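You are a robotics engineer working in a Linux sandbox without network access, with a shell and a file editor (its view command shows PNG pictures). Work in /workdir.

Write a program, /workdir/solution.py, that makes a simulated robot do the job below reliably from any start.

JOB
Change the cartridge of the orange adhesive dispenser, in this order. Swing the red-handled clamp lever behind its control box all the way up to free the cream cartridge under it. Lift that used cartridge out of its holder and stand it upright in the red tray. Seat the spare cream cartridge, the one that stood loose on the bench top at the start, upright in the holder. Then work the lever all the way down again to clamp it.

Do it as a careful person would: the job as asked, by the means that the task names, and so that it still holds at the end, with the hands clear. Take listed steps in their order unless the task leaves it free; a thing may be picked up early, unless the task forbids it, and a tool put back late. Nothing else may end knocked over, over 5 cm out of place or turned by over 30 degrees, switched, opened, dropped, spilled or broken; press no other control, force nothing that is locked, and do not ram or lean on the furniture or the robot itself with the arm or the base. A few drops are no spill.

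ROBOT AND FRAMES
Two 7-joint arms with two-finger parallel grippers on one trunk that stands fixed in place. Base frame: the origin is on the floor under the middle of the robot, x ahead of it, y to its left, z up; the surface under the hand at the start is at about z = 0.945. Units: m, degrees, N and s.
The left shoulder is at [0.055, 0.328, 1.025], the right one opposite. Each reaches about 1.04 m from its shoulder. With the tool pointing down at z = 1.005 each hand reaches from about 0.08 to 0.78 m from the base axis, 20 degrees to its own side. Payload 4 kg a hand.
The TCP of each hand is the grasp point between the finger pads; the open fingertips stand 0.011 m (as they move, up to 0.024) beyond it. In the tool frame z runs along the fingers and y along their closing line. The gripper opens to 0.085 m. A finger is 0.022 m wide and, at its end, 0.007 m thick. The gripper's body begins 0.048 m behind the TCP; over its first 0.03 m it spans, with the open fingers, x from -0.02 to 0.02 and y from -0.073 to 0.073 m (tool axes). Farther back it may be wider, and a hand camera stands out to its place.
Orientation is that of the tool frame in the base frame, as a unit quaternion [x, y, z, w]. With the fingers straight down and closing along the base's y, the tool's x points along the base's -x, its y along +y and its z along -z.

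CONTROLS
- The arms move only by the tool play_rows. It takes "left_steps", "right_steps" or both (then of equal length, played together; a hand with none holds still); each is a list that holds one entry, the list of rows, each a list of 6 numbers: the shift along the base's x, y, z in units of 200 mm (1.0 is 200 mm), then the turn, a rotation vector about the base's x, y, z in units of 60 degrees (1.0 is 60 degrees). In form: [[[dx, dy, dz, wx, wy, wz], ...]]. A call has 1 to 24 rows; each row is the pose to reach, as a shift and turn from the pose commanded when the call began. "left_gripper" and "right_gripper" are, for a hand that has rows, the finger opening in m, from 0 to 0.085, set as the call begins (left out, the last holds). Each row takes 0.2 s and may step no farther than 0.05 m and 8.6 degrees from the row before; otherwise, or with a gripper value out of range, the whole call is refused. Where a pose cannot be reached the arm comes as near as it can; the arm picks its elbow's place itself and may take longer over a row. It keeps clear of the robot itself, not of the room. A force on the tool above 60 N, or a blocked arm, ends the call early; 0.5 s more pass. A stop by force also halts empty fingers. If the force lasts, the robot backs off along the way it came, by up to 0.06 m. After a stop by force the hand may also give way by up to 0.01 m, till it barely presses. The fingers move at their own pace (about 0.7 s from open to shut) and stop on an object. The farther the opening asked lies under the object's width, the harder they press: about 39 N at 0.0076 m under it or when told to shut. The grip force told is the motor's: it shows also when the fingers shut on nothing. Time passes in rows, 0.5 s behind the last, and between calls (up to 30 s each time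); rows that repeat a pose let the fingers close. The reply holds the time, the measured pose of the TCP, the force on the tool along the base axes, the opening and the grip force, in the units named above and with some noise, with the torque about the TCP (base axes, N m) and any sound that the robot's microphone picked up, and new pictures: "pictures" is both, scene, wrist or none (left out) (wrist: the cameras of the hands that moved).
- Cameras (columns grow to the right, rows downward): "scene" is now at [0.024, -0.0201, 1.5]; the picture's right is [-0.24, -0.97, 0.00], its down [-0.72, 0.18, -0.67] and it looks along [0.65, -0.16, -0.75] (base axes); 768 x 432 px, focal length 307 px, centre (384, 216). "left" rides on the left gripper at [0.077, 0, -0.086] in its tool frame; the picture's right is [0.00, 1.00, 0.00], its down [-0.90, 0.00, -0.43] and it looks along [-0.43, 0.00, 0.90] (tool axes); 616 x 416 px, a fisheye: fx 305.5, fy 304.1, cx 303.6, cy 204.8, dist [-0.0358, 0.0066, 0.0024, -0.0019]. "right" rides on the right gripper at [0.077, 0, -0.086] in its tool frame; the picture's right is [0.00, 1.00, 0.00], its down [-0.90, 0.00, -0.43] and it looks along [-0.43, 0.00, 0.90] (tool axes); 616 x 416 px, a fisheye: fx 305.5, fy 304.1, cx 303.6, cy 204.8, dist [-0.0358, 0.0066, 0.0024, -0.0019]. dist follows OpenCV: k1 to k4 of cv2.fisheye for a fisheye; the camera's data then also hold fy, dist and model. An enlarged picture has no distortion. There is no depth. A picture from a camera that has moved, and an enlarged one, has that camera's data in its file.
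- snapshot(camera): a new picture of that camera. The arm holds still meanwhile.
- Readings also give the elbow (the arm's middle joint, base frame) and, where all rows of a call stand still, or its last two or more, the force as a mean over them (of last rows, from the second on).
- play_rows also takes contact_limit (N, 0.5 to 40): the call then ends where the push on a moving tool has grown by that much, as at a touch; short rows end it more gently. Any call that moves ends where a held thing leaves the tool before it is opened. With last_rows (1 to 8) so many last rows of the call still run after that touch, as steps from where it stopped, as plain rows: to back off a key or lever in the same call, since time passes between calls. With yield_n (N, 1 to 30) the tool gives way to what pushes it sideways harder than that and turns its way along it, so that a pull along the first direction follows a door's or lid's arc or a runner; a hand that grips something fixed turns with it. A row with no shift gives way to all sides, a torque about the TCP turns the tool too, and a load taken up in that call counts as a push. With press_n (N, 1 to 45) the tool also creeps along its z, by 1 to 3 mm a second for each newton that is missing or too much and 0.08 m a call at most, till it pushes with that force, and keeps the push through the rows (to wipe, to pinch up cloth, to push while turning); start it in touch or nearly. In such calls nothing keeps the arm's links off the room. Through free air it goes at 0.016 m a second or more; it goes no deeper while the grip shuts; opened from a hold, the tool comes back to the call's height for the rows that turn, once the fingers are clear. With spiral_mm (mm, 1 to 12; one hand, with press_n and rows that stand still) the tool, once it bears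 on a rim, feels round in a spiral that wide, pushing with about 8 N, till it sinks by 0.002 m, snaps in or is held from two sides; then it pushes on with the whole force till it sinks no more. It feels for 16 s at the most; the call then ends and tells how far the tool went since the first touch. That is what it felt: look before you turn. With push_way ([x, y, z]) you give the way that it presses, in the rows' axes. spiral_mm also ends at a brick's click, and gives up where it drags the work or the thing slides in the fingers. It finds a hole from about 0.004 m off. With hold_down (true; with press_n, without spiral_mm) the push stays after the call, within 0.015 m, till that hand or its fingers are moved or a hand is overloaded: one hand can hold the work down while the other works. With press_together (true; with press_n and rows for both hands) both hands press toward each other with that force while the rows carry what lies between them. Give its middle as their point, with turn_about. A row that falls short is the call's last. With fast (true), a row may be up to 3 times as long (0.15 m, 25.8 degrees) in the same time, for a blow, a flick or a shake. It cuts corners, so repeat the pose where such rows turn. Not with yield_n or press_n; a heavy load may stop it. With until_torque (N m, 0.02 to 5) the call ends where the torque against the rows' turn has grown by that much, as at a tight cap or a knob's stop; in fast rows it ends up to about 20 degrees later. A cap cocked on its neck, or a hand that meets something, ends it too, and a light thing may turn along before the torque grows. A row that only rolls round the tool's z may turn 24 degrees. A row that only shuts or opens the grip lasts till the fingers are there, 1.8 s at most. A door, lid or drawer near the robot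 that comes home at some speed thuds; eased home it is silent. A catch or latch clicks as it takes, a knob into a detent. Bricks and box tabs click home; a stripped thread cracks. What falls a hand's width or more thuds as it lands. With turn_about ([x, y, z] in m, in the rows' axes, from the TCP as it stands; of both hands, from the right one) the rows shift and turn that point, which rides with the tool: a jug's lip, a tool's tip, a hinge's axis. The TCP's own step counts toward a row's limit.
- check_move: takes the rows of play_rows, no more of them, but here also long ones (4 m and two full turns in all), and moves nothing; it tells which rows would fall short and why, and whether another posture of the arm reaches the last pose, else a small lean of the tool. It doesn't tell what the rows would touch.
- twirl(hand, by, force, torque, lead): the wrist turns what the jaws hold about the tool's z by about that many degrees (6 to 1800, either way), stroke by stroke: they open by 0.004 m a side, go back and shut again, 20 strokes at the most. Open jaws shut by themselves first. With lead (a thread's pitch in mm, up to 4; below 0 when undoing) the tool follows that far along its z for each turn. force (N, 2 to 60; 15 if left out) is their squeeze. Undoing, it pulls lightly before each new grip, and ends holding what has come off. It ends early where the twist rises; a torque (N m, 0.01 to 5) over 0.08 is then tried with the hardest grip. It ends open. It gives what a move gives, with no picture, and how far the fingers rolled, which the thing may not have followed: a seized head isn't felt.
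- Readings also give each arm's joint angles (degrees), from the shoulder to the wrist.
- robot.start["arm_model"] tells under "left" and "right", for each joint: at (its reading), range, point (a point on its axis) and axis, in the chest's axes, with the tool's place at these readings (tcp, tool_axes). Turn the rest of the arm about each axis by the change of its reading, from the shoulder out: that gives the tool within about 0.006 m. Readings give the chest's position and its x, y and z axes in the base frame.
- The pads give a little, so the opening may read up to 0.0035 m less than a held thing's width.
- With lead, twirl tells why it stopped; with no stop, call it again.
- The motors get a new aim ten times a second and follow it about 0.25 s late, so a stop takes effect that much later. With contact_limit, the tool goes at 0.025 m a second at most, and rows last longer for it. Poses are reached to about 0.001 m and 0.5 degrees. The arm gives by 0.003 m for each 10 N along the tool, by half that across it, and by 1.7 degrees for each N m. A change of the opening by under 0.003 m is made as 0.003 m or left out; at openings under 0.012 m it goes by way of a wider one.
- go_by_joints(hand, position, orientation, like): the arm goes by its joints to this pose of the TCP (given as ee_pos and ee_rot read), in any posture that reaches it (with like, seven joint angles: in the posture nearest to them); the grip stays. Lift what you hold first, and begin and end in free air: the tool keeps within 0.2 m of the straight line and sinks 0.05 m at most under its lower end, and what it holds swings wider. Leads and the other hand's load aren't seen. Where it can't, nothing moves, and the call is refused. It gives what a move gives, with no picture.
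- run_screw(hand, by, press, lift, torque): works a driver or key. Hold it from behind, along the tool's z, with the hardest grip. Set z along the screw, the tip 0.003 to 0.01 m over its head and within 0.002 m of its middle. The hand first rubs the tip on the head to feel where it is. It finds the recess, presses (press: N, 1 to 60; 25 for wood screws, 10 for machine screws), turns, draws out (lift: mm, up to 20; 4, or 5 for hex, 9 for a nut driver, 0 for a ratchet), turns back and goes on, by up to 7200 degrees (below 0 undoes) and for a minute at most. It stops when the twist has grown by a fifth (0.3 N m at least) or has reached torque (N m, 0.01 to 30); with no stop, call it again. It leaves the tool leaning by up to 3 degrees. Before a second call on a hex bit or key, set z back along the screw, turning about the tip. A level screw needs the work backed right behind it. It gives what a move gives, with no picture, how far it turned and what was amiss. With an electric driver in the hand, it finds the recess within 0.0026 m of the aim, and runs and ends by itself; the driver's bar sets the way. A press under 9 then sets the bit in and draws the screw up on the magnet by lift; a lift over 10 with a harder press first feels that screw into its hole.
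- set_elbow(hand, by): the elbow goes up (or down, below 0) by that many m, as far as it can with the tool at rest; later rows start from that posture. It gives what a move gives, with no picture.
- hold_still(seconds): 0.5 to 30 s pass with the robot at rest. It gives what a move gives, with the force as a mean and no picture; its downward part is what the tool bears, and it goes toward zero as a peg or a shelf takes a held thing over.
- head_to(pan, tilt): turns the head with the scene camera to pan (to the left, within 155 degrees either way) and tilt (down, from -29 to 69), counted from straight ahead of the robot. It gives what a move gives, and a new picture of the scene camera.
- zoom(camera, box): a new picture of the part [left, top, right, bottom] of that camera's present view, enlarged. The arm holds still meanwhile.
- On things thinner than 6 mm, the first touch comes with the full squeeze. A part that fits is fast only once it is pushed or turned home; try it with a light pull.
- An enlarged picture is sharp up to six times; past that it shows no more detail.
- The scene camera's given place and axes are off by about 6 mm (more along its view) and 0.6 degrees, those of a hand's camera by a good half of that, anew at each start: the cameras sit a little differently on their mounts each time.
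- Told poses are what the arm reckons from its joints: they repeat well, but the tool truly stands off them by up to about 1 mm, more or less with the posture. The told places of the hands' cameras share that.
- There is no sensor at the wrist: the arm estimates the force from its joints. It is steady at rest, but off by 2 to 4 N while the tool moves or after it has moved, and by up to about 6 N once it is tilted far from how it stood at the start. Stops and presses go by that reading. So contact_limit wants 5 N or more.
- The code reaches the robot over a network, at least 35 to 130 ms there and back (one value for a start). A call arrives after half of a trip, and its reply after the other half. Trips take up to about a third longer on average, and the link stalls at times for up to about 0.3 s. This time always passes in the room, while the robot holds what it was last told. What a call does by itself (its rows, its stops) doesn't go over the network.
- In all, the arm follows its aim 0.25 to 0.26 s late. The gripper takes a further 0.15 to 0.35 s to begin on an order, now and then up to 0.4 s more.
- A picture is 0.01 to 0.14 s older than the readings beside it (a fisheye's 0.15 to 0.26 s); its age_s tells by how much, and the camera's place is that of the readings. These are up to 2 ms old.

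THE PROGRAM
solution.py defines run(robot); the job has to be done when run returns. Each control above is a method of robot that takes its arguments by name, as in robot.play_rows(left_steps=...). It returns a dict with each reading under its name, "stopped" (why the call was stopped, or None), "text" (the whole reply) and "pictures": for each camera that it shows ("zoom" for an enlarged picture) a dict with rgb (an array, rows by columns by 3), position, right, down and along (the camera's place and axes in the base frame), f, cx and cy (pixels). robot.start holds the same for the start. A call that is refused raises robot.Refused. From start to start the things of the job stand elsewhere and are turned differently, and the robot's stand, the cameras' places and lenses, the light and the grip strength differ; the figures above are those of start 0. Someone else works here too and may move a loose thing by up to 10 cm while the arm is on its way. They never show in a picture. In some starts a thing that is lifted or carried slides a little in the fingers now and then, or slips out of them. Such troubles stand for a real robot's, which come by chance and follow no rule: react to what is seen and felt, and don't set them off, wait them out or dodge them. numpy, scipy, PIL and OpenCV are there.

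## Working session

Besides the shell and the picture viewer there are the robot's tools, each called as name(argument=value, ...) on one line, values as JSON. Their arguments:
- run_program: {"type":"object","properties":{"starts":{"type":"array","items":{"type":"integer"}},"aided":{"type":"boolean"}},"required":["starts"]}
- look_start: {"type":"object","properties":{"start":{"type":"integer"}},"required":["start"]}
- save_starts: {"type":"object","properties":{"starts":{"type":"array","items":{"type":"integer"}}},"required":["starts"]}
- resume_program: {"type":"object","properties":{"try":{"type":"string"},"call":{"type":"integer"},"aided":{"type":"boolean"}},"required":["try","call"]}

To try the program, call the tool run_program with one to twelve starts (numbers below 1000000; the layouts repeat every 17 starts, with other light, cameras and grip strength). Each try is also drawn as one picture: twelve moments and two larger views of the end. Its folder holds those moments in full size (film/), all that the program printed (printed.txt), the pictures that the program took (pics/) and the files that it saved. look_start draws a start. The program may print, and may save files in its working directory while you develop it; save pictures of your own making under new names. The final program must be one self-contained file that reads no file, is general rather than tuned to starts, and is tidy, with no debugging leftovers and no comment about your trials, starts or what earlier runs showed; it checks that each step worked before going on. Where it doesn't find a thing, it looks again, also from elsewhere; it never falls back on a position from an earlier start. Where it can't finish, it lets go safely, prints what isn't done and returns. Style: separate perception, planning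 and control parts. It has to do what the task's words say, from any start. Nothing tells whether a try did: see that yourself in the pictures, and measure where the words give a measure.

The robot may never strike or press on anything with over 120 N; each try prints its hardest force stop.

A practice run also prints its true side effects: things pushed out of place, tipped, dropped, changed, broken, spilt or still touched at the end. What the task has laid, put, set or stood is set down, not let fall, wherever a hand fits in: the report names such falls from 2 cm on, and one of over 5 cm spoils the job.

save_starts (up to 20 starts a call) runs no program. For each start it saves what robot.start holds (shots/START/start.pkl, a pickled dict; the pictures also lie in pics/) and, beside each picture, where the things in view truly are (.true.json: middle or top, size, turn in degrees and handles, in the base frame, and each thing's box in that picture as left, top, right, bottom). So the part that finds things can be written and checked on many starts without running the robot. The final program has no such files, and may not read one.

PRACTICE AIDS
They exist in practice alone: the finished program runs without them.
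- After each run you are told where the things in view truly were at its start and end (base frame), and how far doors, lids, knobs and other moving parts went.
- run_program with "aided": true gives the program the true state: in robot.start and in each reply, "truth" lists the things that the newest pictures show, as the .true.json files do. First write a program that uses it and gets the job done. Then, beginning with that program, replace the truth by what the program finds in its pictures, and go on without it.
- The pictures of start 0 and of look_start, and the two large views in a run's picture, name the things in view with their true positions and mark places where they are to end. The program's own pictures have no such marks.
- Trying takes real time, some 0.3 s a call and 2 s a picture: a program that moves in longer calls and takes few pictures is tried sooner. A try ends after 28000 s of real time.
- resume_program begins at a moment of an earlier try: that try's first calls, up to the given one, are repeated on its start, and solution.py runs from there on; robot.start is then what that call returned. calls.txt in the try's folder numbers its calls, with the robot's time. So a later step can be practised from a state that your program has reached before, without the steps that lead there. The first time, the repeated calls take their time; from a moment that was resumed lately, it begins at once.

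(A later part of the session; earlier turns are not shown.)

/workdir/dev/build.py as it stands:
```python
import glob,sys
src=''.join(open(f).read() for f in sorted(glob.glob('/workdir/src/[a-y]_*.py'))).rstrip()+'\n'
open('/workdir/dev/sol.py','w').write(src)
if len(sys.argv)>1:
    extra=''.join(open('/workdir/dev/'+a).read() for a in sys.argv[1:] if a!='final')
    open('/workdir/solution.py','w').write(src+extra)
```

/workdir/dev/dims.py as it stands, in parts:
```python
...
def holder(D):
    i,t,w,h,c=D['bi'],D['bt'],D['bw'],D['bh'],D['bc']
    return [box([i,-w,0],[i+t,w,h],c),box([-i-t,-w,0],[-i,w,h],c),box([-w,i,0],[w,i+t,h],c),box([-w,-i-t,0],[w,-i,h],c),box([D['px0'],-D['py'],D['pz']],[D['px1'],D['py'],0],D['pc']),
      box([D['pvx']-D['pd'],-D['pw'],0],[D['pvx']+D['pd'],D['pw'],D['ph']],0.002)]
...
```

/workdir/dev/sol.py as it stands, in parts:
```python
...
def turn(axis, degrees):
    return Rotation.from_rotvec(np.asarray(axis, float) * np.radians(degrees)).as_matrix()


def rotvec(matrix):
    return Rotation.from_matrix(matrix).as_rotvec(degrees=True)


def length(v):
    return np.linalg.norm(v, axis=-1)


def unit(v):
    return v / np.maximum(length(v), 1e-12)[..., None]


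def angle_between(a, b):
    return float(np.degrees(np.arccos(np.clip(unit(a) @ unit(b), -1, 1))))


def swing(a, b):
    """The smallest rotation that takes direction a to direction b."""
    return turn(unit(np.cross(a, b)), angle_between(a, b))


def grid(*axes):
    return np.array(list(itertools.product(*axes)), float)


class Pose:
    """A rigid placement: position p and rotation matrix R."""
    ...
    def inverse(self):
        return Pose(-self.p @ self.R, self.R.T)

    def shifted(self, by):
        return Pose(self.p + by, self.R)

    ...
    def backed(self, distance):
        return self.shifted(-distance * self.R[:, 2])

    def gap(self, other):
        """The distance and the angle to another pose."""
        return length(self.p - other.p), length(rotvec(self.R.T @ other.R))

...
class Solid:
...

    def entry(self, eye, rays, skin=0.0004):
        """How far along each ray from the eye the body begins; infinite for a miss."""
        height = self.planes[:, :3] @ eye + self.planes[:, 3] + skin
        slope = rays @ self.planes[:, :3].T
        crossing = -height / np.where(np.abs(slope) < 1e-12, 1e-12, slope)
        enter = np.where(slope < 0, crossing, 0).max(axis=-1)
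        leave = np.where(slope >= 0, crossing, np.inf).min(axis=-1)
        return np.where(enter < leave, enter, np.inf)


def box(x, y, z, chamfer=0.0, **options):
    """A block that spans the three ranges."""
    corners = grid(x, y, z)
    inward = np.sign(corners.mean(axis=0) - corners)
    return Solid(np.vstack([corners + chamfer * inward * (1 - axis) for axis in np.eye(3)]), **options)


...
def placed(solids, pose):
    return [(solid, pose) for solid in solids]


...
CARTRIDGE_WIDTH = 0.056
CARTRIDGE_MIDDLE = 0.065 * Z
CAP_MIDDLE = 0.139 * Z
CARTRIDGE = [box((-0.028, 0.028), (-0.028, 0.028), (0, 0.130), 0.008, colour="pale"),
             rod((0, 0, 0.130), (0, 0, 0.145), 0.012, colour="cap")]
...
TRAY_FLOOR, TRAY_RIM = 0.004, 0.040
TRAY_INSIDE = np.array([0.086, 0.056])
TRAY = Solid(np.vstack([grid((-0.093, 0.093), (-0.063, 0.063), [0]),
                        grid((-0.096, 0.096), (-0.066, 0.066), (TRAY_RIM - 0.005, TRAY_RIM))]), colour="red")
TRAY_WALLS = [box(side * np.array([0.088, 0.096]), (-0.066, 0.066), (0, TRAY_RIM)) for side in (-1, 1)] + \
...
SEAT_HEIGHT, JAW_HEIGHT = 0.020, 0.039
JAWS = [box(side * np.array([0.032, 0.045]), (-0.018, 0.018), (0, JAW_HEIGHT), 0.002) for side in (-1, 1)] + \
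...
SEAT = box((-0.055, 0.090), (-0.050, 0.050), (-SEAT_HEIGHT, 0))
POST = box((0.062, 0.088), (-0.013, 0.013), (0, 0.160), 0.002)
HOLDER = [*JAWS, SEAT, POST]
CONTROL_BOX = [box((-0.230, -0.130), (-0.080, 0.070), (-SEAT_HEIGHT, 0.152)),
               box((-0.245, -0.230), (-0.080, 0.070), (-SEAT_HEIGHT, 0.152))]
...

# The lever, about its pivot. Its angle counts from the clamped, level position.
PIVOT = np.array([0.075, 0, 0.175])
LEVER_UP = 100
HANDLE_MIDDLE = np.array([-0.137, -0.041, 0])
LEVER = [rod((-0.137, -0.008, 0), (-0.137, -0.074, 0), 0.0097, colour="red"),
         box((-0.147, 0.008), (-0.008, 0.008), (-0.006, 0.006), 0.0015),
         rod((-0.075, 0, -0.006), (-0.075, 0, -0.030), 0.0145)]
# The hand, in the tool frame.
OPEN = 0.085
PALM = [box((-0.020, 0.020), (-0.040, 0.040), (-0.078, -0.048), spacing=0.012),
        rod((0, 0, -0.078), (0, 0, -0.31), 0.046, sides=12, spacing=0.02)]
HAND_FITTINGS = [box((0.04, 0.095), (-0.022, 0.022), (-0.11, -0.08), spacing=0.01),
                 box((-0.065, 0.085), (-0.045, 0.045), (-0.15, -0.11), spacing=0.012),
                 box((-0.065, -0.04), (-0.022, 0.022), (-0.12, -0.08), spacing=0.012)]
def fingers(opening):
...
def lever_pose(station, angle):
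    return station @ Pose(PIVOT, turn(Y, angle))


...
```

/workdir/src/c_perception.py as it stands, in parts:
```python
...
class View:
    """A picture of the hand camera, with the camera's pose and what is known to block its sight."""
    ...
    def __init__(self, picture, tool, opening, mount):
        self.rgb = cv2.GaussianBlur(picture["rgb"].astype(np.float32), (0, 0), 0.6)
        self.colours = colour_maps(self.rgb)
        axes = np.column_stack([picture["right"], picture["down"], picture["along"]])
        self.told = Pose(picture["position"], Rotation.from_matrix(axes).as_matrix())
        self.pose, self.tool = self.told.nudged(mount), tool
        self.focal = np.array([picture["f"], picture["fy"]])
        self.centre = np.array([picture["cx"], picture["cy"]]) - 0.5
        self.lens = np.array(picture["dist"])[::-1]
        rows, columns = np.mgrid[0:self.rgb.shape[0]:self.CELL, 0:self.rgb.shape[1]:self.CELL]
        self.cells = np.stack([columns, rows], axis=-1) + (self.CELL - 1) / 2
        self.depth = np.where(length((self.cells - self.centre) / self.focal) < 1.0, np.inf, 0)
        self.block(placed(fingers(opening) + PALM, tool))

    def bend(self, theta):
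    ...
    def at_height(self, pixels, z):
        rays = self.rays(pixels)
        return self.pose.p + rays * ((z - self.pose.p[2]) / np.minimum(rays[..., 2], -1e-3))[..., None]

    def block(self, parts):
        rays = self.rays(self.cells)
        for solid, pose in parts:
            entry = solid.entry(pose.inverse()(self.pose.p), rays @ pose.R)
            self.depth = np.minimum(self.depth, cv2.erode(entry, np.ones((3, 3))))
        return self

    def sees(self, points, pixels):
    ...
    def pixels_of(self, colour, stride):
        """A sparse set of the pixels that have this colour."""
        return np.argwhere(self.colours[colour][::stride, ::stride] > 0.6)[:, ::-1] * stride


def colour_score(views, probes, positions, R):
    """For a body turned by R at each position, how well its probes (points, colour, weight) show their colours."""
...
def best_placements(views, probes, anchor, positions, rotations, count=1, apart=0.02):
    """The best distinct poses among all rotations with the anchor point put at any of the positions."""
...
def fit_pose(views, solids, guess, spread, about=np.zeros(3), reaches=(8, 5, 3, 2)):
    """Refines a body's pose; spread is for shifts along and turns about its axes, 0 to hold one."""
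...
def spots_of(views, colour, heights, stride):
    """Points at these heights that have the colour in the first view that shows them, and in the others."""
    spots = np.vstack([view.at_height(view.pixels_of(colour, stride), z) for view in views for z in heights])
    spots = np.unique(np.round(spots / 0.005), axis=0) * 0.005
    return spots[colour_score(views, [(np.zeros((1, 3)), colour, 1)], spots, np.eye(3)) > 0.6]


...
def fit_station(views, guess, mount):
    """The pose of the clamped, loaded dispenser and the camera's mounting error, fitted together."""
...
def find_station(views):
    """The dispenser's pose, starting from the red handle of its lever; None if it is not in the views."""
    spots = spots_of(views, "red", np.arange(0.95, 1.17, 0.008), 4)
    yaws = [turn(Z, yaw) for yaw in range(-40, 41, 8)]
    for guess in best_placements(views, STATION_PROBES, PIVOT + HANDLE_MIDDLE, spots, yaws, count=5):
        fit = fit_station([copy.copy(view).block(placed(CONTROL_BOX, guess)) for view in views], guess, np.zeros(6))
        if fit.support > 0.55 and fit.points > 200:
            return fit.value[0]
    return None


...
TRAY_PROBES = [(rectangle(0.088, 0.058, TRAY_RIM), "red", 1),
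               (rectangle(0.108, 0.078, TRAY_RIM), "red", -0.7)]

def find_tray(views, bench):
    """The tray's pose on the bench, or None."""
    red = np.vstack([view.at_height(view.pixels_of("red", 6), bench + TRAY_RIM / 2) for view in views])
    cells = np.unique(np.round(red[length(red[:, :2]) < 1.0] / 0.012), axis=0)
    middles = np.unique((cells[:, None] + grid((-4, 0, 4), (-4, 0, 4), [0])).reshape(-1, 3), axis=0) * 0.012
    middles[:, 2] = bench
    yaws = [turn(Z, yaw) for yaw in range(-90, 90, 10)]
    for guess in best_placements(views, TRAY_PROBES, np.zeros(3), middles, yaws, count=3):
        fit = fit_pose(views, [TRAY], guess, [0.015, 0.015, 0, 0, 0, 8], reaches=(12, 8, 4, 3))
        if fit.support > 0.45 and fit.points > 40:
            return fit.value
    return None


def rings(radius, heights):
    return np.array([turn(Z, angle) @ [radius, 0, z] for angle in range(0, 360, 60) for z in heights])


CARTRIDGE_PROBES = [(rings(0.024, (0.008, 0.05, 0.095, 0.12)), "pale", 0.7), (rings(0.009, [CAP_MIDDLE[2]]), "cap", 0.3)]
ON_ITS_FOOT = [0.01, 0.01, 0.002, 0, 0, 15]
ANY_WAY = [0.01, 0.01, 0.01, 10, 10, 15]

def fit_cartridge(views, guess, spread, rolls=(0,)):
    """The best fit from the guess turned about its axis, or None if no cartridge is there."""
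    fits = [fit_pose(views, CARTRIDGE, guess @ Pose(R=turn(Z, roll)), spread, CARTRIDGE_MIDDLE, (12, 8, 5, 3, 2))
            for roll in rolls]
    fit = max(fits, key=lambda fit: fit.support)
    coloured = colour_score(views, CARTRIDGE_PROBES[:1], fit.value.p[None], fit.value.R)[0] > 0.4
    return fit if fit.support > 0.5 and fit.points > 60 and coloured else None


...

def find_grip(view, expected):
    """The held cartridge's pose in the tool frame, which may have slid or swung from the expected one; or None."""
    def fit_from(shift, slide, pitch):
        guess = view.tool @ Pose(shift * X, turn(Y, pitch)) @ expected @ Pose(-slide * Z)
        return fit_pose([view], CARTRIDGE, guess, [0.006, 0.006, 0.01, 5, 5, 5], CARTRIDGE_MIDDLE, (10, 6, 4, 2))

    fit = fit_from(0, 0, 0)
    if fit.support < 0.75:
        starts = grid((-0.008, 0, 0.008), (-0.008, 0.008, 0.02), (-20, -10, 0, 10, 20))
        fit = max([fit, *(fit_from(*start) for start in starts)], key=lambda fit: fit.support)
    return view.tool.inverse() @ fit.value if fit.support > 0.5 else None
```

```bash
cd /workdir/src; python - <<'E'
s=open('b_shapes.py').read()
a=s.index('CONTROL_BOX = '); b=s.index('# The lever, about')
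s=s[:a]+'''CONTROL_BOX = [box((-0.232, -0.130), (-0.090, 0.070), (-SEAT_HEIGHT, 0.152)),
               box((-0.250, -0.230), (-0.093, 0.073), (0.140, 0.154)),
               box((-0.250, -0.230), (-0.075, 0.050), (0.010, 0.050))]
TURNTABLE = box((-0.21, 0.05), (0.08, 0.30), (-SEAT_HEIGHT, 0.055))
CURING_PLATE = box((-0.34, -0.08), (-0.46, -0.205), (-SEAT_HEIGHT, 0.07))
KEEP_OUT = [box((-0.12, 0.12), (0.15, 0.23), (0, 0.35)),        # nozzle and its stand
            box((0.07, 0.15), (0.02, 0.15), (0.12, 0.35)),      # hose
            box((-0.36, -0.34), (-0.29, -0.23), (0, 0.045)),    # dial of the curing plate
            box((-0.60, 0.30), (-1.0, 1.0), (-0.2, -SEAT_HEIGHT)),  # bench
            box((0.19, 0.30), (-1.0, 1.0), (0, 1.0)),           # wall
            box((-0.30, 0.19), (0.55, 1.0), (0, 0.30)),         # equipment to the left
            box((-0.30, 0.19), (-1.0, -0.46), (0, 0.20))]       # stock to the right
FREE_BENCH = grid((-0.42, -0.37, -0.32), np.arange(-0.12, 0.40, 0.05), [-SEAT_HEIGHT])

'''+s[b:]
s=s.replace("OPEN = 0.085\n","OPEN = 0.085\nCAMERA_PLACE, CAMERA_SIGHT = np.array([0.077, 0, -0.086]), unit(np.array([-0.22, 0, 1]))\n")
open('b_shapes.py','w').write(s)

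s=open('a_geometry.py').read()
s=s.replace('''    def entry(self, eye''','''    def filling(self, spacing=0.016):
        """Points on the edges and throughout the body."""
        low, high = self.edge_points.min(axis=0), self.edge_points.max(axis=0)
        inner = grid(*(np.linspace(a, b, 2 + int((b - a) / spacing)) for a, b in zip(low, high)))
        return np.vstack([self.edge_points, inner[np.abs(self.distance(inner)) < 0.002]])

    def entry(self, eye''').replace('Points on the edges and throughout the body.','Points on the edges and faces.').replace('def filling','def surface')
s=s.replace("def box(x, y, z, chamfer=0.0, **options):","def box(x, y, z, chamfer=0.0, **options):")
s=s.rstrip()+'''


def clearance(points, parts):
    """How far each point is from the nearest of the placed solids."""
    return np.min([solid.distance(pose.inverse()(points)) for solid, pose in parts], axis=0)


'''
open('a_geometry.py','w').write(s)

s=open('c_perception.py').read()
s=s.replace('''        self.block(placed(fingers(opening) + PALM, tool))
''','''        self.depth = self.behind(placed(fingers(opening) + PALM, tool)).depth
''')
s=s.replace('''    def block(self, parts):
        rays = self.rays(self.cells)
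        for solid, pose in parts:
            entry = solid.entry(pose.inverse()(self.pose.p), rays @ pose.R)
            self.depth = np.minimum(self.depth, cv2.erode(entry, np.ones((3, 3))))
        return self
''','''    def behind(self, parts):
        """The same view, with whatever lies behind these parts taken as hidden."""
        view, rays = copy.copy(self), self.rays(self.cells)
        for solid, pose in parts:
            entry = solid.entry(pose.inverse()(self.pose.p), rays @ pose.R)
            view.depth = np.minimum(view.depth, cv2.erode(entry, np.ones((3, 3))))
        return view
''')
s=s.replace('copy.copy(view).block(placed(CONTROL_BOX, guess))','view.behind(placed(CONTROL_BOX, guess))')
s=s.replace('''Points at these heights that have the colour in the first view that shows them, and in the others.''','''The points at these heights that have the colour in the views that show them.''')
a=s.index('def find_tray'); b=s.index('def rings')
s=s[:a]+'''def fit_tray(views, guess):
    fit = fit_pose(views, [TRAY], guess, [0.015, 0.015, 0, 0, 0, 8], reaches=(12, 8, 4, 3))
    return fit.value if fit.support > 0.5 and fit.points > 60 else None


def find_tray(views, bench):
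    """The tray's pose on the bench, or None."""
    red = np.vstack([view.at_height(view.pixels_of("red", 6), bench + TRAY_RIM / 2) for view in views])
    cells = np.unique(np.round(red[length(red[:, :2]) < 1.0] / 0.012), axis=0)
    middles = np.unique((cells[:, None] + grid((-4, 0, 4), (-4, 0, 4), [0])).reshape(-1, 3), axis=0) * 0.012
    middles[:, 2] = bench
    yaws = [turn(Z, yaw) for yaw in range(-90, 90, 10)]
    guesses = best_placements(views, TRAY_PROBES, np.zeros(3), middles, yaws, count=3)
    return next(filter(None, (fit_tray(views, guess) for guess in guesses)), None)


'''+s[b:]
a=s.index('def fit_cartridge'); b=s.index('def find_grip')
s=s[:a]+'''def fit_cartridge(views, guess, spread):
    """The best fit from the guess turned about its axis, or None if no cartridge is there."""
    fit = max((fit_pose(views, CARTRIDGE, guess @ Pose(R=turn(Z, roll)), spread, CARTRIDGE_MIDDLE, (12, 8, 5, 3, 2))
               for roll in (0, -30, 30)), key=lambda fit: fit.support)
    coloured = colour_score(views, CARTRIDGE_PROBES[:1], fit.value.p[None], fit.value.R)[0] > 0.4
    return fit.value if fit.support > 0.5 and fit.points > 80 and coloured else None


def find_cartridges(views, bench, fixtures, standing):
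    """The poses of the cartridges in the views: of those that stand at the bench's level, or of all."""
    if standing:
        heights, axes = [bench + CAP_MIDDLE[2]], [np.eye(3)]
    else:
        heights = bench + np.arange(0.02, 0.34, 0.008)
        axes = [turn(Z, heading) @ turn(Y, tilt) for tilt in range(0, 121, 15)
                for heading in np.linspace(0, 360, 1 + round(23 * np.sin(np.radians(tilt))), endpoint=False)]
    spots = spots_of(views, "cap", heights, 3)
    spots = spots[(clearance(spots, fixtures) > 0.004) & (length(spots[:, :2]) < 1.0)]
    found = []
    for guess in best_placements(views, CARTRIDGE_PROBES, CAP_MIDDLE, spots, axes, count=10, apart=0.025):
        guess = Pose([*guess.p[:2], bench]) if standing else guess
        if all(length(guess(CARTRIDGE_MIDDLE) - other(CARTRIDGE_MIDDLE)) > 0.045 for other in found):
            found += filter(None, [fit_cartridge(views, guess, ON_ITS_FOOT if standing else ANY_WAY)])
    return found


'''+s[b:]
s=s.rstrip()+'''


class Scene:
    """What is known about the work place."""

    def __init__(self, station):
        self.station, self.lever, self.tray = station, 0.0, None
        self.cartridges = {"used": station}
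        self.lost = set()

    @property
    def bench(self):
        return self.station.p[2] - SEAT_HEIGHT

    def housings(self):
        return placed([*CONTROL_BOX, TURNTABLE, CURING_PLATE], self.station)

    def pockets(self):
        return placed(JAWS, self.station) + (placed(TRAY_WALLS, self.tray) if self.tray else [])

    def obstacles(self, without=None):
        parts = self.housings() + self.pockets() + placed([SEAT, POST, *KEEP_OUT], self.station)
        parts += placed(LEVER, lever_pose(self.station, self.lever))
        for name, pose in self.cartridges.items():
            if name != without and name not in self.lost:
                parts += placed(CARTRIDGE, pose)
        return parts

    def in_place(self, name):
        """Whether the used cartridge stands in the tray, or the spare one in the holder."""
        pose = self.cartridges.get(name)
        if pose is None or name in self.lost or pose.tilt > 5:
            return False
        if name == "spare":
            return bool(np.all(np.abs(self.station.inverse()(pose.p)) < 0.008))
        foot = self.tray.inverse()(pose.p)
        return bool(np.all(np.abs(foot[:2]) < TRAY_INSIDE - 0.02) and abs(foot[2] - TRAY_FLOOR) < 0.01)

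    def update_tray(self, views):
        tray = (self.tray and fit_tray(views, self.tray)) or find_tray(views, self.bench)
        self.tray = tray or self.tray
        return tray is not None

    def loose_cartridges(self, views, standing):
        views = [view.behind(self.pockets()) for view in views]
        return find_cartridges(views, self.bench, self.housings(), standing)

    def update_cartridge(self, name, view):
        """Measures a cartridge anew, where it was or standing near by; tells whether it was seen."""
        old = self.cartridges[name]
        pose = fit_cartridge([view.behind(self.pockets())], old, ON_ITS_FOOT if old.tilt < 1e-3 else ANY_WAY)
        if pose is None:
            others = [other for key, other in self.cartridges.items() if key != name]
            pose = next((found for found in self.loose_cartridges([view], standing=True)
                         if found.gap(old)[0] < 0.13 and all(found.gap(other)[0] > 0.04 for other in others)), None)
        if pose:
            self.cartridges[name] = upright_if_nearly(pose)
        return pose is not None

    def identify(self, found, complete):
        """Tells the found cartridges apart by where each was last; false if that has to wait for more looks."""
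        def distance(name, pose):
            return length((pose(CARTRIDGE_MIDDLE) - self.cartridges[name](CARTRIDGE_MIDDLE))[:2])

        names = list(self.cartridges)
        if len(found) >= 2:
            pairings = [list(zip(names, pair)) for pair in itertools.permutations(found, 2)]
        else:
            pairings = [[(name, pose)] for name in names for pose in found]
        if not pairings or not (complete or len(found) >= 2):
            return False
        for name, pose in min(pairings, key=lambda pairs: sum(
                distance(name, pose) * (1 if name in self.lost else 3) for name, pose in pairs)):
            self.cartridges[name] = upright_if_nearly(pose)
            self.lost.discard(name)
        return not self.lost


def upright_if_nearly(pose):
    return Pose(pose.p, swing(pose.R[:, 2], Z) @ pose.R) if pose.tilt < 4 else pose


'''
open('c_perception.py','w').write(s)
E
cat > d_planning.py <<'E'
# ======================================================================================
# Planning
# ======================================================================================

DOWN = np.diag([-1.0, 1.0, -1.0])
SHOULDER = np.array([0.055, -0.328, 1.025])
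WRIST_BEHIND_TCP, SHORTEST_REACH, LONGEST_REACH = 0.31, 0.27, 0.727
STANDOFF = 0.075        # the hand comes in and leaves along its fingers over this distance
HOVER = 0.06            # a cartridge is lifted and lowered straight over this height
AROUND_CARTRIDGE, AROUND_HANDLE, CAGING_HANDLE = 0.080, 0.045, 0.023

# Ways to hold a cartridge: the fingers' slant to its axis, the height on it, how far the TCP stays back, a cost.
HOLDS = [(20, 0.111, 0, 0), (5, 0.112, 0, 0.6), (35, 0.108, 0.004, 0.6), (50, 0.092, 0.008, 1.0),
         (65, 0.085, 0.008, 1.0), (80, 0.085, 0.007, 1.4), (95, 0.085, 0.006, 1.8)]

# The hand waits at `ready`, works at `work` and goes on to `after`.
Plan = namedtuple("Plan", "ready work after")


def hand_rotation(yaw=0, lean=0, roll=0):
    """Fingers down, rolled about the vertical, leaning forward, and all that turned by yaw."""
    return turn(Z, yaw) @ turn(Y, -lean) @ turn(Z, roll) @ DOWN


def heading(pose):
    return np.degrees(np.arctan2(*(pose.p - SHOULDER)[1::-1]))


def attitude(pose):
    """The hand's lean (about x and y) and its spin, unwrapped so that no turn crosses the wrist's stop."""
    lean = swing(-Z, pose.R[:, 2])
    stop = heading(pose) + 40
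    return np.array([*rotvec(lean)[:2], stop - (stop - Pose(R=lean.T @ pose.R @ DOWN).yaw) % 360])


def between(start, goal, step, turn_step):
    """Poses in even steps after start, up to the goal."""
    first, change = attitude(start), attitude(goal) - attitude(start)
    count = int(max(1, np.ceil(length(goal.p - start.p) / step), np.ceil(length(change) / turn_step)))
    poses = []
    for part in np.arange(1, count + 1) / count:
        about_x, about_y, spin = first + part * change
        poses.append(Pose(start.p + part * (goal.p - start.p), turn([about_x, about_y, 0], 1) @ turn(Z, spin) @ DOWN))
    return poses


def through(poses, step, turn_step):
    return [pose for start, goal in zip(poses, poses[1:]) for pose in between(start, goal, step, turn_step)]


def stretch(pose):
    return pose.backed(WRIST_BEHIND_TCP).p - SHOULDER


def in_reach(pose):
    return SHORTEST_REACH < length(stretch(pose)) < LONGEST_REACH and -290 < attitude(pose)[2] - heading(pose) < 20


def strain(pose, start):
    """A cost for the hand's attitude: far from the easy one, or from that at the start."""
    easy = np.array([0, -20, heading(pose) - 35])
    return length(attitude(pose) - easy) / 120 + length(attitude(pose) - attitude(start)) / 240


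def hand_points(opening, grip=None):
    """Points on the hand and what it holds, with room for that to slide."""
    points = [solid.surface() for solid in fingers(opening) + PALM + HAND_FITTINGS]
    if grip:
        points += [grip(CARTRIDGE[0].surface()[::2] - slide * Z) for slide in (0, 0.012)]
    return np.vstack(points)


def room(points, poses, obstacles):
    """The clearance of the points, given in the tool frame, at each pose."""
    return clearance(np.array([pose(points) for pose in poses]), obstacles).min(axis=1)


def raised(pose, height):
    """The pose at that height, drawn toward the shoulder as far as the reach demands."""
    pose = Pose([*pose.p[:2], height], pose.R)
    arm = stretch(pose)
    excess = length(arm[:2]) - np.sqrt(max(0.0, (LONGEST_REACH - 0.005) ** 2 - arm[2] ** 2))
    return pose.shifted(-max(0.0, excess) * unit(arm * [1, 1, 0]))


def routes(start, goal, points, obstacles, floor):
    """Ways to the goal, roomy and low ones first. Long ones keep all of the points above the floor height."""
    ends = room(points, [start, goal], obstacles)
    heights = max(start.p[2], goal.p[2]) + np.arange(0, 0.25, 0.015)
    ways = [[start, goal]] + [[start, raised(start, z), raised(goal, z), goal] for z in heights]
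    for margin in (0.022, 0.012, 0.004):
        for way in ways:
            crossing = between(*way[len(way) // 2 - 1:][:2], 0.03, 10)
            if length((goal.p - start.p)[:2]) > 0.1 and min(pose(points)[:, 2].min() for pose in crossing) < floor:
                continue
            poses = through(way, 0.02, 10)
            places = np.array([pose.p for pose in poses])
            near_ends = np.minimum(ends[0] + 0.1 * length(places - start.p), ends[1] + 0.1 * length(places - goal.p))
            longest = max(LONGEST_REACH, length(stretch(start)), length(stretch(goal))) + 0.001
            if all(length(stretch(pose)) < longest for pose in poses) and \
                    np.all(room(points, poses, obstacles) > np.minimum(margin, near_ends - 0.003)):
                yield way[1:]


def viewpoints(scene, target, start, points, lowest):
    """Hand poses that show the target, steep and easy ones first."""
    options = []
    for lean, roll, distance in grid((0, 15, 30, 45), (0, -45, -90, -135, -180), (0.34, 0.42, 0.50)):
        R = hand_rotation(heading(Pose(target)) / 3, lean, roll)
        sight = R @ CAMERA_SIGHT
        tool = Pose(target - distance * sight - R @ CAMERA_PLACE, R)
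        if tool.p[2] > lowest and in_reach(tool):
            hidden = clearance(target - np.outer(np.arange(0.03, 0.3, 0.01), sight), scene.housings()).min() < 0
            options.append((angle_between(sight, -Z) / 25 + strain(tool, start) + 3 * distance + 2 * hidden, tool))
    for _, tool in sorted(options, key=lambda option: option[0]):
        if room(points, [tool], scene.obstacles())[0] > 0.025:
            yield tool


def on_handle(station, angle):
    """The hand's pose with the fingers round the lever's handle; it leans further where the reach is short."""
    handle = lever_pose(station, angle)(HANDLE_MIDDLE - 0.009 * Y)
    poses = [Pose(handle, hand_rotation(station.yaw, 42 + 0.04 * angle + extra, -90)).backed(0.006) for extra in range(20)]
    return next((pose for pose in poses if length(stretch(pose)) < LONGEST_REACH), poses[-1])


def destinations(scene, name, for_now):
    """Foot poses, each with a cost: where the cartridge belongs, or free spots to stand it on for now."""
    if for_now:
        here = scene.cartridges[name].p
        return [(3 * length((spot - here)[:2]), Pose(spot, turn(Z, yaw)))
                for spot in scene.station(FREE_BENCH) for yaw in range(0, 360, 30)]
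    if name == "spare":
        return [(0, scene.station @ Pose(R=turn(Z, yaw))) for yaw in range(0, 360, 90)]
    return [(0, scene.tray @ Pose(TRAY_FLOOR * Z, turn(Z, yaw))) for yaw in range(0, 360, 10)]


def placings(scene, name, grip, start, for_now):
    """Plans to set down the cartridge that is held with this grip, the best first."""
    obstacles, hand = scene.obstacles(without=name), hand_points(AROUND_CARTRIDGE)
    waist = grip(rings(0.04, (0.03, 0.07, 0.11)))
    options = [(cost, foot @ grip.inverse()) for cost, foot in destinations(scene, name, for_now)]
    options = [(cost + strain(tool, start), tool) for cost, tool in options if in_reach(tool)]
    for margin in (0.012, 0.003):
        for _, tool in sorted(options, key=lambda option: option[0]):
            plan = Plan(tool.shifted(HOVER * Z), tool, tool.backed(STANDOFF))
            if for_now and room(waist, [tool], obstacles)[0] < 0.012 + margin:
                continue
            if in_reach(plan.ready) and room(hand, through(plan, 0.03, 10) + [plan.ready], obstacles).min() > margin:
                yield plan


def graspings(scene, name, start):
    """Plans to pick up a cartridge: first those after which it can go straight to where it belongs."""
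    cartridge, obstacles, hand = scene.cartridges[name], scene.obstacles(without=name), hand_points(AROUND_CARTRIDGE)
    options = []
    for (slant, height, back, cost), yaw, roll in itertools.product(HOLDS, range(0, 360, 90), (0, 180)):
        tool = cartridge @ Pose(height * Z, hand_rotation(yaw, slant, roll)).backed(back)
        if tool.R[2, 2] < -0.4 and in_reach(tool) and in_reach(tool.backed(STANDOFF)):
            spare_room = room(hand, [tool.backed(part * STANDOFF) for part in (0, 0.3, 0.6, 1)], obstacles).min()
            if spare_room > 0.001:
                options.append((cost + strain(tool, start) + 150 * max(0, 0.010 - spare_room), tool))
    for for_now in (False, True):
        for _, tool in sorted(options, key=lambda option: option[0]):
            grip = tool.inverse() @ cartridge
            load = np.vstack([hand, grip(CARTRIDGE[0].surface())])
            lifts = [[tool.shifted(part * HOVER * way) for part in (0.3, 0.6, 1)] for way in (Z, -tool.R[:, 2])]
            lift = next((lift for lift in lifts if in_reach(lift[-1]) and room(load, lift, obstacles).min() > -0.004), None)
            if lift and next(placings(scene, name, grip, tool, for_now), None):
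                yield Plan(tool.backed(STANDOFF), tool, lift[-1])


E
cat > e_control.py <<'E'
# ======================================================================================
# Control
# ======================================================================================

class Setback(Exception):
    """A step did not work, but a fresh attempt may."""


class Failure(Exception):
    """The job cannot go on."""


class Arm:
    """One arm with its gripper and hand camera."""

    def __init__(self, robot, side):
        self.robot, self.side, self.reading = robot, side, robot.start
        self.loaded = False

    @property
    def pose(self):
        return Pose(self.reading[f"{self.side}_ee_pos"], Rotation.from_quat(self.reading[f"{self.side}_ee_rot"]).as_matrix())

    @property
    def opening(self):
        return self.reading[f"{self.side}_grip_width"]

    def accept(self, reading):
        self.reading = reading
        if self.loaded and (self.opening < 0.015 or "left the tool" in (reading["stopped"] or "")):
            self.loaded = False
            raise Setback("the cartridge slipped out of the fingers")

    def steps(self, poses):
        """The poses as rows from where the hand is; the turns are kept continuous past half a turn."""
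        rows, last = [], np.zeros(3)
        for pose in poses:
            short = rotvec(pose.R @ self.pose.R.T)
            last = min((short, short - 360 * unit(short)), key=lambda way: length(way - last))
            rows.append([*((pose.p - self.pose.p) / 0.2).tolist(), *(last / 60).tolist()])
        return {f"{self.side}_steps": [rows]}

    def reaches(self, poses):
        rows = through([self.pose, *poses], 0.15, 30)
        rows = [rows[round(i)] for i in np.linspace(0, len(rows) - 1, min(len(rows), 24))]
        return "every row is in reach" in self.robot.check_move(**self.steps(rows))["text"]

    def play(self, poses, **options):
        """Goes through closely spaced poses; tells whether it came through without a stop."""
        for first in range(0, len(poses), 20):
            self.accept(self.robot.play_rows(**self.steps(poses[first:first + 20]), **options))
            if self.reading["stopped"]:
                return False
        return True

    def follow(self, way):
        """Moves through free air by way of these poses, and makes sure that it has arrived."""
        for _ in range(3):
            rows = []
            for start, goal in zip([self.pose, *way], way):
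                rows += (rows[-1:] if start.gap(goal)[0] > 0.005 else []) + between(start, goal, 0.035, 6)
            if not self.play(rows):
                raise Setback(f"the arm was stopped: {self.reading['stopped']}")
            distance, angle = self.pose.gap(way[-1])
            if distance < 0.002 and angle < 1.2:
                return
            if distance > 0.03:
                break
            way = way[-1:]
        if distance > 0.006 or angle > 3:
            raise Setback("the arm fell short of its aim")

    def feel(self, goal, limit):
        """Moves slowly to the goal; tells whether it came there without meeting a push of that many newtons."""
        return self.play(between(self.pose, goal, 0.005, 2), contact_limit=limit)

    def set_fingers(self, opening):
        self.loaded = False
        self.accept(self.robot.play_rows(**self.steps([self.pose] * 2), **{f"{self.side}_gripper": opening}))

    def grasp(self, width):
        """Shuts the fingers; tells whether they hold something that wide."""
        self.set_fingers(0.0)
        self.accept(self.robot.hold_still(seconds=0.6))
        self.loaded = abs(self.opening - width) < 0.006 and self.reading[f"{self.side}_finger_force"] > 5
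        return self.loaded

    def change_posture(self, goal, like):
        quaternion = Rotation.from_matrix(goal.R).as_quat().tolist()
        self.accept(self.robot.go_by_joints(hand=self.side, position=goal.p.tolist(), orientation=quaternion, like=like))

    def picture(self):
        self.accept(self.robot.hold_still(seconds=0.5))
        return self.robot.snapshot(camera=self.side)["pictures"][self.side]


E
cat > f_job.py <<'E'
# ======================================================================================
# The job
# ======================================================================================

STEPS = ["swing the lever up", "stand the used cartridge in the tray", "seat the spare cartridge", "clamp it"]
LEFT_PARKED = Pose([0.20, 0.58, 1.25], hand_rotation(30, 10))
RIGHT_READY = Pose([0.36, -0.22, 1.21], hand_rotation(-10, 10))
ELBOW_UP = [20, 5, 0, 85, 10, 80, 140]
SURVEY = [Pose([x, y, 1.22], hand_rotation(-5, lean)) for x, y, lean in
          [(0.40, -0.18, 22), (0.40, 0.0, 22), (0.38, 0.16, 22), (0.32, -0.05, 10), (0.40, -0.34, 22), (0.47, -0.15, 28)]]
CLOSE_LOOKS = [Pose([-0.09, 0, 0.28], hand_rotation(0, 28)), Pose([-0.06, -0.11, 0.28], hand_rotation(15, 30, -100))]
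BENCH_PLACES = np.array([[-0.38, 0.20, 0], [-0.38, -0.05, 0], [-0.38, 0.40, 0], [-0.42, -0.25, 0]])
OTHER_PLACES = np.array([[-0.06, -0.10, 0], [-0.08, 0.04, 0], [0.10, -0.05, 0], [-0.15, 0.22, 0.05], [-0.2, -0.28, 0.05]])


class Job:
    """Carries out the steps; each one looks before it acts and checks its result."""

    def __init__(self, robot):
        self.arm, self.idle_arm = Arm(robot, "right"), Arm(robot, "left")
        self.scene, self.mount = None, np.zeros(6)
        self.held, self.grip = None, None
        self.lever_raised = False

    # ---- looking and getting about

    def look(self):
        """A view from where the hand is; if it holds a cartridge, that is measured too."""
        view = View(self.arm.picture(), self.arm.pose, self.arm.opening, self.mount)
        if self.held:
            grip = find_grip(view, self.grip)
            if grip is None:
                raise Setback("the cartridge cannot be made out in the fingers")
            self.grip, self.scene.cartridges[self.held] = grip, view.tool @ grip
            view = view.behind(placed(CARTRIDGE, view.tool @ grip))
        return view.behind(self.scene.housings()) if self.scene else view

    def body(self):
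        return hand_points(self.arm.opening, self.grip if self.held else None)

    def travel(self, goal, onward=()):
        """Goes to the goal if there is a clear way from which the arm also reaches the onward poses."""
        floor = self.scene.bench + (0.33 if self.scene.lost else 0.16)
        ways = routes(self.arm.pose, goal, self.body(), self.scene.obstacles(without=self.held), floor)
        way = next((way for way in itertools.islice(ways, 3) if self.arm.reaches([*way, *onward])), None)
        if way:
            self.arm.follow(way)
        return way is not None

    def looks_at(self, targets):
        """Yields a view of each target that the hand can get a sight of."""
        lowest = self.scene.bench + (0.35 if self.scene.lost else 0.29)
        for target in targets:
            poses = viewpoints(self.scene, target, self.arm.pose, self.body(), lowest)
            if any(self.travel(pose) for pose in itertools.islice(poses, 6)):
                yield self.look()

    def line_up(self, plans, observe):
        """Brings the hand to where the best plan begins, anew until a look from there confirms that plan."""
        for attempt in range(7):
            before = self.arm.pose
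            plan = next((plan for plan in itertools.islice(plans(), 10) if self.travel(plan.ready, plan[1:])), None)
            if plan is None:
                raise Failure("the hand finds no clear way to do it")
            distance, angle = before.gap(plan.ready)
            if attempt and distance < 0.015 and angle < 8:
                return plan
            observe()
        raise Setback("things keep moving")

    # ---- finding things

    def survey(self):
        self.idle_arm.follow([self.idle_arm.pose.shifted(0.10 * Z), LEFT_PARKED])
        self.arm.follow([self.arm.pose.shifted(0.09 * Z)])
        self.arm.change_posture(RIGHT_READY, ELBOW_UP)
        views, station = [], None
        for pose in SURVEY:
            self.arm.follow([pose])
            views.append(self.look())
            station = find_station(views) if len(views) > 1 else None
            if station:
                break
        if station is None:
            raise Failure("the dispenser with its clamped cartridge was not found")
        self.scene = Scene(station)
        views = [view.behind(self.scene.housings()) for view in views]
        self.find_loose_things(list(views))
        self.measure_station(views)

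    def find_loose_things(self, views):
        scene = self.scene
        for view in self.looks_at(scene.station(BENCH_PLACES)):
            views.append(view)
            scene.update_tray([view]) or scene.update_tray(views)
            for pose in scene.loose_cartridges([view], standing=True) + scene.loose_cartridges(views, standing=True):
                if pose.gap(scene.station)[0] > 0.08:
                    scene.cartridges.setdefault("spare", pose)
            if scene.tray and "spare" in scene.cartridges:
                return
        raise Failure("the spare cartridge was not found" if scene.tray else "the tray was not found")

    def measure_station(self, views):
        """Fixes the dispenser's pose, and with it the camera's mounting, from close by."""
        scene = self.scene
        for close_look in [*CLOSE_LOOKS, on_handle(Pose(), 0).backed(STANDOFF)]:
            pose = scene.station @ close_look
            if self.travel(raised(pose, pose.p[2])):
                views.append(self.look())
                fit = fit_station(views, scene.station, self.mount)
                if fit.support < 0.5:
                    raise Failure("the dispenser does not look as expected")
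                scene.station, self.mount = fit.value
                scene.cartridges["used"] = scene.station

    def search(self):
        """Looks round for both cartridges, however they lie."""
        scene = self.scene
        last = [np.array([*pose.p[:2], scene.bench + 0.03]) for pose in scene.cartridges.values()]
        centre = scene.cartridges[next(iter(scene.lost))].p
        around = sorted(scene.station(np.vstack([BENCH_PLACES, OTHER_PLACES])), key=lambda place: length(place - centre))
        views, found = [], []
        for view in self.looks_at([*sorted(last, key=lambda place: length(place - centre)), *around]):
            views.append(view)
            scene.update_tray([view])
            if len(views) > 2:
                found = scene.loose_cartridges(views, standing=False)
                if scene.identify(found, complete=False):
                    return
        if not scene.identify(found, complete=True):
            raise Failure(f"the {' and the '.join(scene.lost)} cartridge was not found again")

    def see_cartridge(self, name, view):
        if not self.scene.update_cartridge(name, view):
            self.scene.lost.add(name)
            raise Setback(f"the {name} cartridge is not where it was")

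    def see_tray(self, view):
        scene = self.scene
        for view in itertools.chain([view], self.looks_at([scene.tray.p, *scene.station(BENCH_PLACES)])):
            if scene.update_tray([view]):
                return
        raise Failure("the tray was not found again")

    # ---- the lever

    def see_lever(self):
        """Measures the lever's angle from in front of its handle, or else from further off."""
        scene = self.scene
        for angle, distance in [(scene.lever, STANDOFF), (scene.lever, 1.6 * STANDOFF), (LEVER_UP / 2, 2 * STANDOFF)]:
            if self.travel(on_handle(scene.station, angle).backed(distance)):
                seen = lever_angle(self.look(), scene.station)
                if seen is not None:
                    scene.lever = seen
                    return
        raise Failure("the lever cannot be made out")

    def swing_lever(self, target):
        """Leads the handle between loosely shut fingers along its arc and presses it against the stop."""
        arm, scene = self.arm, self.scene
        arm.set_fingers(AROUND_HANDLE)
        self.see_lever()
        for push in (12, 20, 30, 40):
            if abs(scene.lever - target) < 2:
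                return
            start, way = scene.lever, np.sign(target - scene.lever)
            at_handle = on_handle(scene.station, start)
            if not self.travel(at_handle.backed(STANDOFF), [at_handle]):
                raise Failure("the lever is out of reach")
            if arm.feel(at_handle, 12):
                arm.set_fingers(CAGING_HANDLE)
                if arm.play([on_handle(scene.station, angle) for angle in np.arange(start, target - 6 * way, 3 * way)]):
                    arm.play([on_handle(scene.station, target + way * past) for past in range(-4, 9, 2)
                              if way * (target - start) + past > 0], contact_limit=push)
                arm.set_fingers(AROUND_HANDLE)
                scene.lever = target
            arm.follow([arm.pose.backed(STANDOFF)])
            self.see_lever()
        if abs(scene.lever - target) >= 2:
            raise Failure(f"the lever stays at {scene.lever:.0f} degrees")

    # ---- the cartridges

    def pick(self, name):
        arm, scene = self.arm, self.scene
        arm.set_fingers(AROUND_CARTRIDGE)
        plan = self.line_up(lambda: graspings(scene, name, arm.pose), lambda: self.see_cartridge(name, self.look()))
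        expected = plan.work.inverse() @ scene.cartridges[name]
        grip = arm.feel(plan.work, 10) and find_grip(self.look(), expected)
        if not grip or length(grip(0.1 * Z) - expected(0.1 * Z)) > 0.008 or not arm.grasp(CARTRIDGE_WIDTH):
            arm.set_fingers(AROUND_CARTRIDGE)
            arm.follow([plan.ready])
            raise Setback(f"the fingers did not get round the {name} cartridge")
        self.held, self.grip = name, grip
        if not arm.feel(plan.work.shifted((plan.after.p - plan.work.p) * 0.7), 25):
            raise Setback(f"the {name} cartridge does not come free")
        arm.follow([plan.after])
        self.look()

    def put(self, name):
        """Sets the held cartridge where it belongs, or on a free spot if this grip does not allow that."""
        arm, scene = self.arm, self.scene

        def plans():
            return itertools.chain(itertools.islice(placings(scene, name, self.grip, arm.pose, False), 5),
                                   placings(scene, name, self.grip, arm.pose, True))

        def observe():
            view = self.look()
            if name == "used":
                self.see_tray(view)

        for _ in range(4):
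            plan = self.line_up(plans, observe)
            floor = (plan.work @ self.grip).p[2]
            arm.feel(plan.work.shifted(-0.012 * Z), 8)
            self.look()
            if scene.cartridges[name].p[2] < floor + 0.005 and scene.cartridges[name].tilt < 8:
                self.let_go()
                return self.see_cartridge(name, self.look())
            arm.follow([plan.ready])
        raise Setback(f"the {name} cartridge does not go down into its place")

    def let_go(self):
        name, self.held = self.held, None
        self.scene.cartridges[name] = upright_if_nearly(self.arm.pose @ self.grip)
        self.arm.set_fingers(AROUND_CARTRIDGE)
        self.arm.follow([self.arm.pose.backed(STANDOFF)])

    def free_hand(self):
        """After a setback: lowers what the hand still holds till it rests, lets go, and forgets where it is."""
        arm, scene, name = self.arm, self.scene, self.held
        if name is None:
            return
        try:
            if arm.loaded:
                any(self.travel(plan.ready) for plan in itertools.islice(placings(scene, name, self.grip, arm.pose, True), 5))
                arm.feel(Pose([*arm.pose.p[:2], scene.bench + 0.02], arm.pose.R), 8)
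        except Setback as setback:
            print(f"Setback: {setback}.")
        scene.lost.add(name)
        self.let_go()

    def change_cartridges(self):
        scene = self.scene
        for _ in range(14):
            try:
                if scene.lost:
                    self.search()
                name = next((name for name in ("used", "spare") if not scene.in_place(name)), None)
                if name is None:
                    return
                self.pick(name)
                self.put(name)
            except Setback as setback:
                print(f"Setback: {setback}.")
                self.free_hand()
        raise Failure("too many setbacks")

    def check_tray(self):
        """Looks whether the used cartridge still stands in the tray."""
        scene = self.scene
        for view in self.looks_at([scene.tray.p + offset * Y for offset in (-0.06, 0.06)]):
            if scene.update_tray([view]) and scene.update_cartridge("used", view):
                return
        scene.lost.add("used")

    # ---- the whole

    def work(self):
        self.survey()
        self.swing_lever(LEVER_UP)
        self.lever_raised = True
        self.change_cartridges()
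        self.swing_lever(0)
        self.check_tray()
        self.change_cartridges()

    def withdraw(self):
        """Leaves the hand empty and clear of the work."""
        if self.scene:
            self.free_hand()
            self.travel(RIGHT_READY) or self.arm.follow([self.arm.pose.backed(STANDOFF)])

    def undone(self):
        scene = self.scene
        if scene is None or scene.tray is None:
            return STEPS
        done = [self.lever_raised, scene.in_place("used"), scene.in_place("spare"),
                scene.in_place("spare") and abs(scene.lever) < 2]
        return [step for step, finished in zip(STEPS, done) if not finished]


def run(robot):
    job = Job(robot)
    for part in (job.work, job.withdraw):
        try:
            part()
        except (Failure, Setback, robot.Refused) as problem:
            print(f"Stopped: {problem}.")
    print(f"Not done: {'; '.join(job.undone())}." if job.undone() else "The cartridge is changed and clamped.")
E
cat > ../dev/dbg.py <<'E'


# ---- dev harness
import io,builtins,pickle,time,traceback,os
np.set_printoptions(precision=4,suppress=True,linewidth=170)
_OUT=io.StringIO(); _LOG=[]
def dbg(*a): builtins.print(*a,file=_OUT)
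def print(*a): builtins.print(*a); dbg('>>>',*a)
def _ps(p): return '%s a%s'%(p.p.round(4),attitude(p).round(0))
class _Spy:
    def __init__(s,r): s.r=r; s.start=r.start; s.Refused=r.Refused; s.truth=None
    def __getattr__(s,k):
        def f(**kw):
            rep=getattr(s.r,k)(**kw)
            if k=='snapshot': s.truth=rep.get('truth')
            elif k=='check_move':
                if 'every row' not in rep['text']: dbg('   check:',rep['text'][:200])
            elif k!='hold_still':
                dbg('   %s t%.1f n%s %s p%s F%s w%s/%s q%s %s %s'%(k[:4],rep['time_s'],len(kw.get('right_steps',[[]])[0]),{a:b for a,b in kw.items() if a in('contact_limit','right_gripper')} or '',rep['right_ee_pos'],rep['right_ft_force'],rep['right_grip_width'],rep['right_finger_force'],np.round(rep['right_joint angles']).astype(int).tolist(),rep['stopped'] or '',rep.get('sound') or ''))
            return rep
        return f
def _trace(name):
    f=getattr(Job,name)
    def g(self,*a,**k):
        dbg(name,*[x for x in a if isinstance(x,(str,int,float))]); return f(self,*a,**k)
    setattr(Job,name,g)
for _n in 'find_loose_things measure_station search swing_lever pick put let_go free_hand check_tray withdraw'.split(): _trace(_n)
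_look=Job.look
def _look2(self):
    pic=self.arm.picture; 
    def p():
        d=pic(); e=dict(d); e['png']=cv2.imencode('.png',e.pop('rgb'))[1]; sc=self.scene
        _LOG.append(dict(tag=str(len(_LOG)),pic=e,truth=self.arm.robot.truth,p=self.arm.pose.p,R=self.arm.pose.R,w=self.arm.opening,mount=self.mount.copy(),held=self.held,grip=self.grip and (self.grip.p,self.grip.R),
            scene=sc and dict(station=(sc.station.p,sc.station.R),lever=sc.lever,tray=sc.tray and (sc.tray.p,sc.tray.R),cartridges={k:(v.p,v.R) for k,v in sc.cartridges.items()},lost=set(sc.lost))))
        return d
    self.arm.picture=p
    try: v=_look(self)
    finally: del self.arm.picture
    sc=self.scene; tr=self.arm.robot.truth or []
    dbg('  look',len(_LOG)-1,_ps(v.tool),'| held' if self.held else '',*([self.grip.p.round(4),'tilt %.1f'%(v.tool@self.grip).tilt] if self.held else []),'| T',[(t['centre'],t['tilt']) for t in tr if 'cartridge' in t['name']] if tr else '')
    return v
Job.look=_look2
def _traces(name):
    f=getattr(Scene,name)
    def g(self,*a,**k):
        t=time.process_time(); r=f(self,*a,**k)
        dbg('  ',name,r if not isinstance(r,list) else [(p(.0725*Z).round(3),round(p.tilt)) for p in r],'%.1fs'%(time.process_time()-t),'' if isinstance(r,list) else (self.tray and self.tray.p.round(3)) if 'tray' in name else {k:(v(.0725*Z).round(4).tolist(),round(v.tilt),round(v.yaw)) for k,v in self.cartridges.items()}); return r
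    setattr(Scene,name,g)
for _n in 'update_tray loose_cartridges update_cartridge identify'.split(): _traces(_n)
_la=lever_angle
def lever_angle(*a):
    r=_la(*a); dbg('   lever',r); return r
_run=run
def run(robot):
    try: _run(_Spy(robot))
    except Exception: traceback.print_exc(file=_OUT); builtins.print(traceback.format_exc()[-600:])
    finally: pickle.dump(_LOG,open('log.pkl','wb')); open('out.txt','w').write(_OUT.getvalue())
E
cd ../dev; python build.py dbg.py; python -c "import sol"; wc -l sol.py
```

```text
1196 sol.py
```

run_program(starts=[2], aided=true)

```text
start 2: the program ran to its end; ended at 194 s after 130 calls; force stops 0; side effects: none; picture: runs/007_start2/film.png
truly, at the start (base frame, m): adhesive coupling lever middle [0.694, -0.083, 1.05], turned to 100.1 degrees (shut 0.0, open 103.0); adhesive cartridge middle [0.71, -0.07, 0.953], turned -90.0 degrees; hold tray top [0.319, 0.179, 0.864], turned -154.0 degrees; adhesive cartridge middle [0.414, -0.148, 0.932], turned -112.0 degrees; adhesive holder top [0.71, -0.07, 0.88], turned -90.0 degrees; curing plate heat dial middle [0.359, -0.33, 0.902], turned to -0.0 degrees (shut 0.0, open 180.0); parts tray middle [0.319, 0.179, 0.88], turned -154.0 degrees; adhesive dispenser dose button middle [0.47, -0.125, 0.915], slid to -0.0 (shut 0.0, open 0.005); adhesive dispenser power switch middle [0.469, -0.045, 0.908], turned to 90.0 degrees (shut 0.0, open 90.0); adhesive turntable middle [0.61, 0.12, 0.929], turned to 0.0 degrees (shut 0.0, open 360.0); pleating machine crank middle [0.58, 0.665, 1.026], turned to 0.0 degrees (shut 0.0, open 360.0); pleat pack middle [0.541, -0.641, 0.915], turned 90.0 degrees; filter end cap middle [0.288, -0.64, 0.867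], turned 90.0 degrees; pleating roller middle [0.58, 0.68, 0.938], turned to 0.0 degrees (shut 0.0, open 360.0); pleating roller carriage middle [0.58, 0.68, 0.938], slid to -0.0 (shut 0.0, open 0.012)
truly, at the end (base frame, m): adhesive coupling lever middle [0.694, -0.083, 1.05], turned to 100.1 degrees (shut 0.0, open 103.0); adhesive cartridge middle [0.319, 0.179, 0.936], turned -74.0 degrees; hold tray top [0.319, 0.179, 0.864], turned -154.0 degrees; adhesive cartridge middle [0.71, -0.07, 0.952], turned -90.0 degrees; adhesive holder top [0.71, -0.07, 0.88], turned -90.0 degrees; curing plate heat dial middle [0.359, -0.33, 0.902], turned to -0.0 degrees (shut 0.0, open 180.0); adhesive dispenser dose button middle [0.47, -0.125, 0.915], slid to -0.0 (shut 0.0, open 0.005); adhesive dispenser power switch middle [0.469, -0.045, 0.908], turned to 90.0 degrees (shut 0.0, open 90.0); pleating machine crank middle [0.58, 0.665, 1.026], turned to 0.0 degrees (shut 0.0, open 360.0)
truly, parts that move: adhesive coupling lever turns from 0 (shut) to 103 (open) degrees: 100.1 at the start, -0 to 100.2 on the way, 100.1 at the end; curing plate heat dial turns from 0 (shut) to 180 (open) degrees: -0 at the start, -0 to -0 on the way, -0 at the end; adhesive dispenser dose button slides from 0 (shut) to 5 (open) mm: -0 at the start, -0 to -0 on the way, -0 at the end; adhesive dispenser power switch turns from 0 (shut) to 90 (open) degrees: 90 at the start, 90 to 90 on the way, 90 at the end; adhesive turntable turns from 0 (shut) to 360 (open) degrees: 0 at the start, 0 to 0 on the way, 0 at the end; pleating machine crank turns from 0 (shut) to 360 (open) degrees: 0 at the start, 0 to 0 on the way, 0 at the end; pleating roller turns from 0 (shut) to 360 (open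) degrees: 0 at the start, 0 to 0 on the way, 0 at the end; pleating roller carriage slides from 0 (shut) to 12 (open) mm: -0 at the start, -0 to -0 on the way, -0 at the end
The cartridge is changed and clamped.
```

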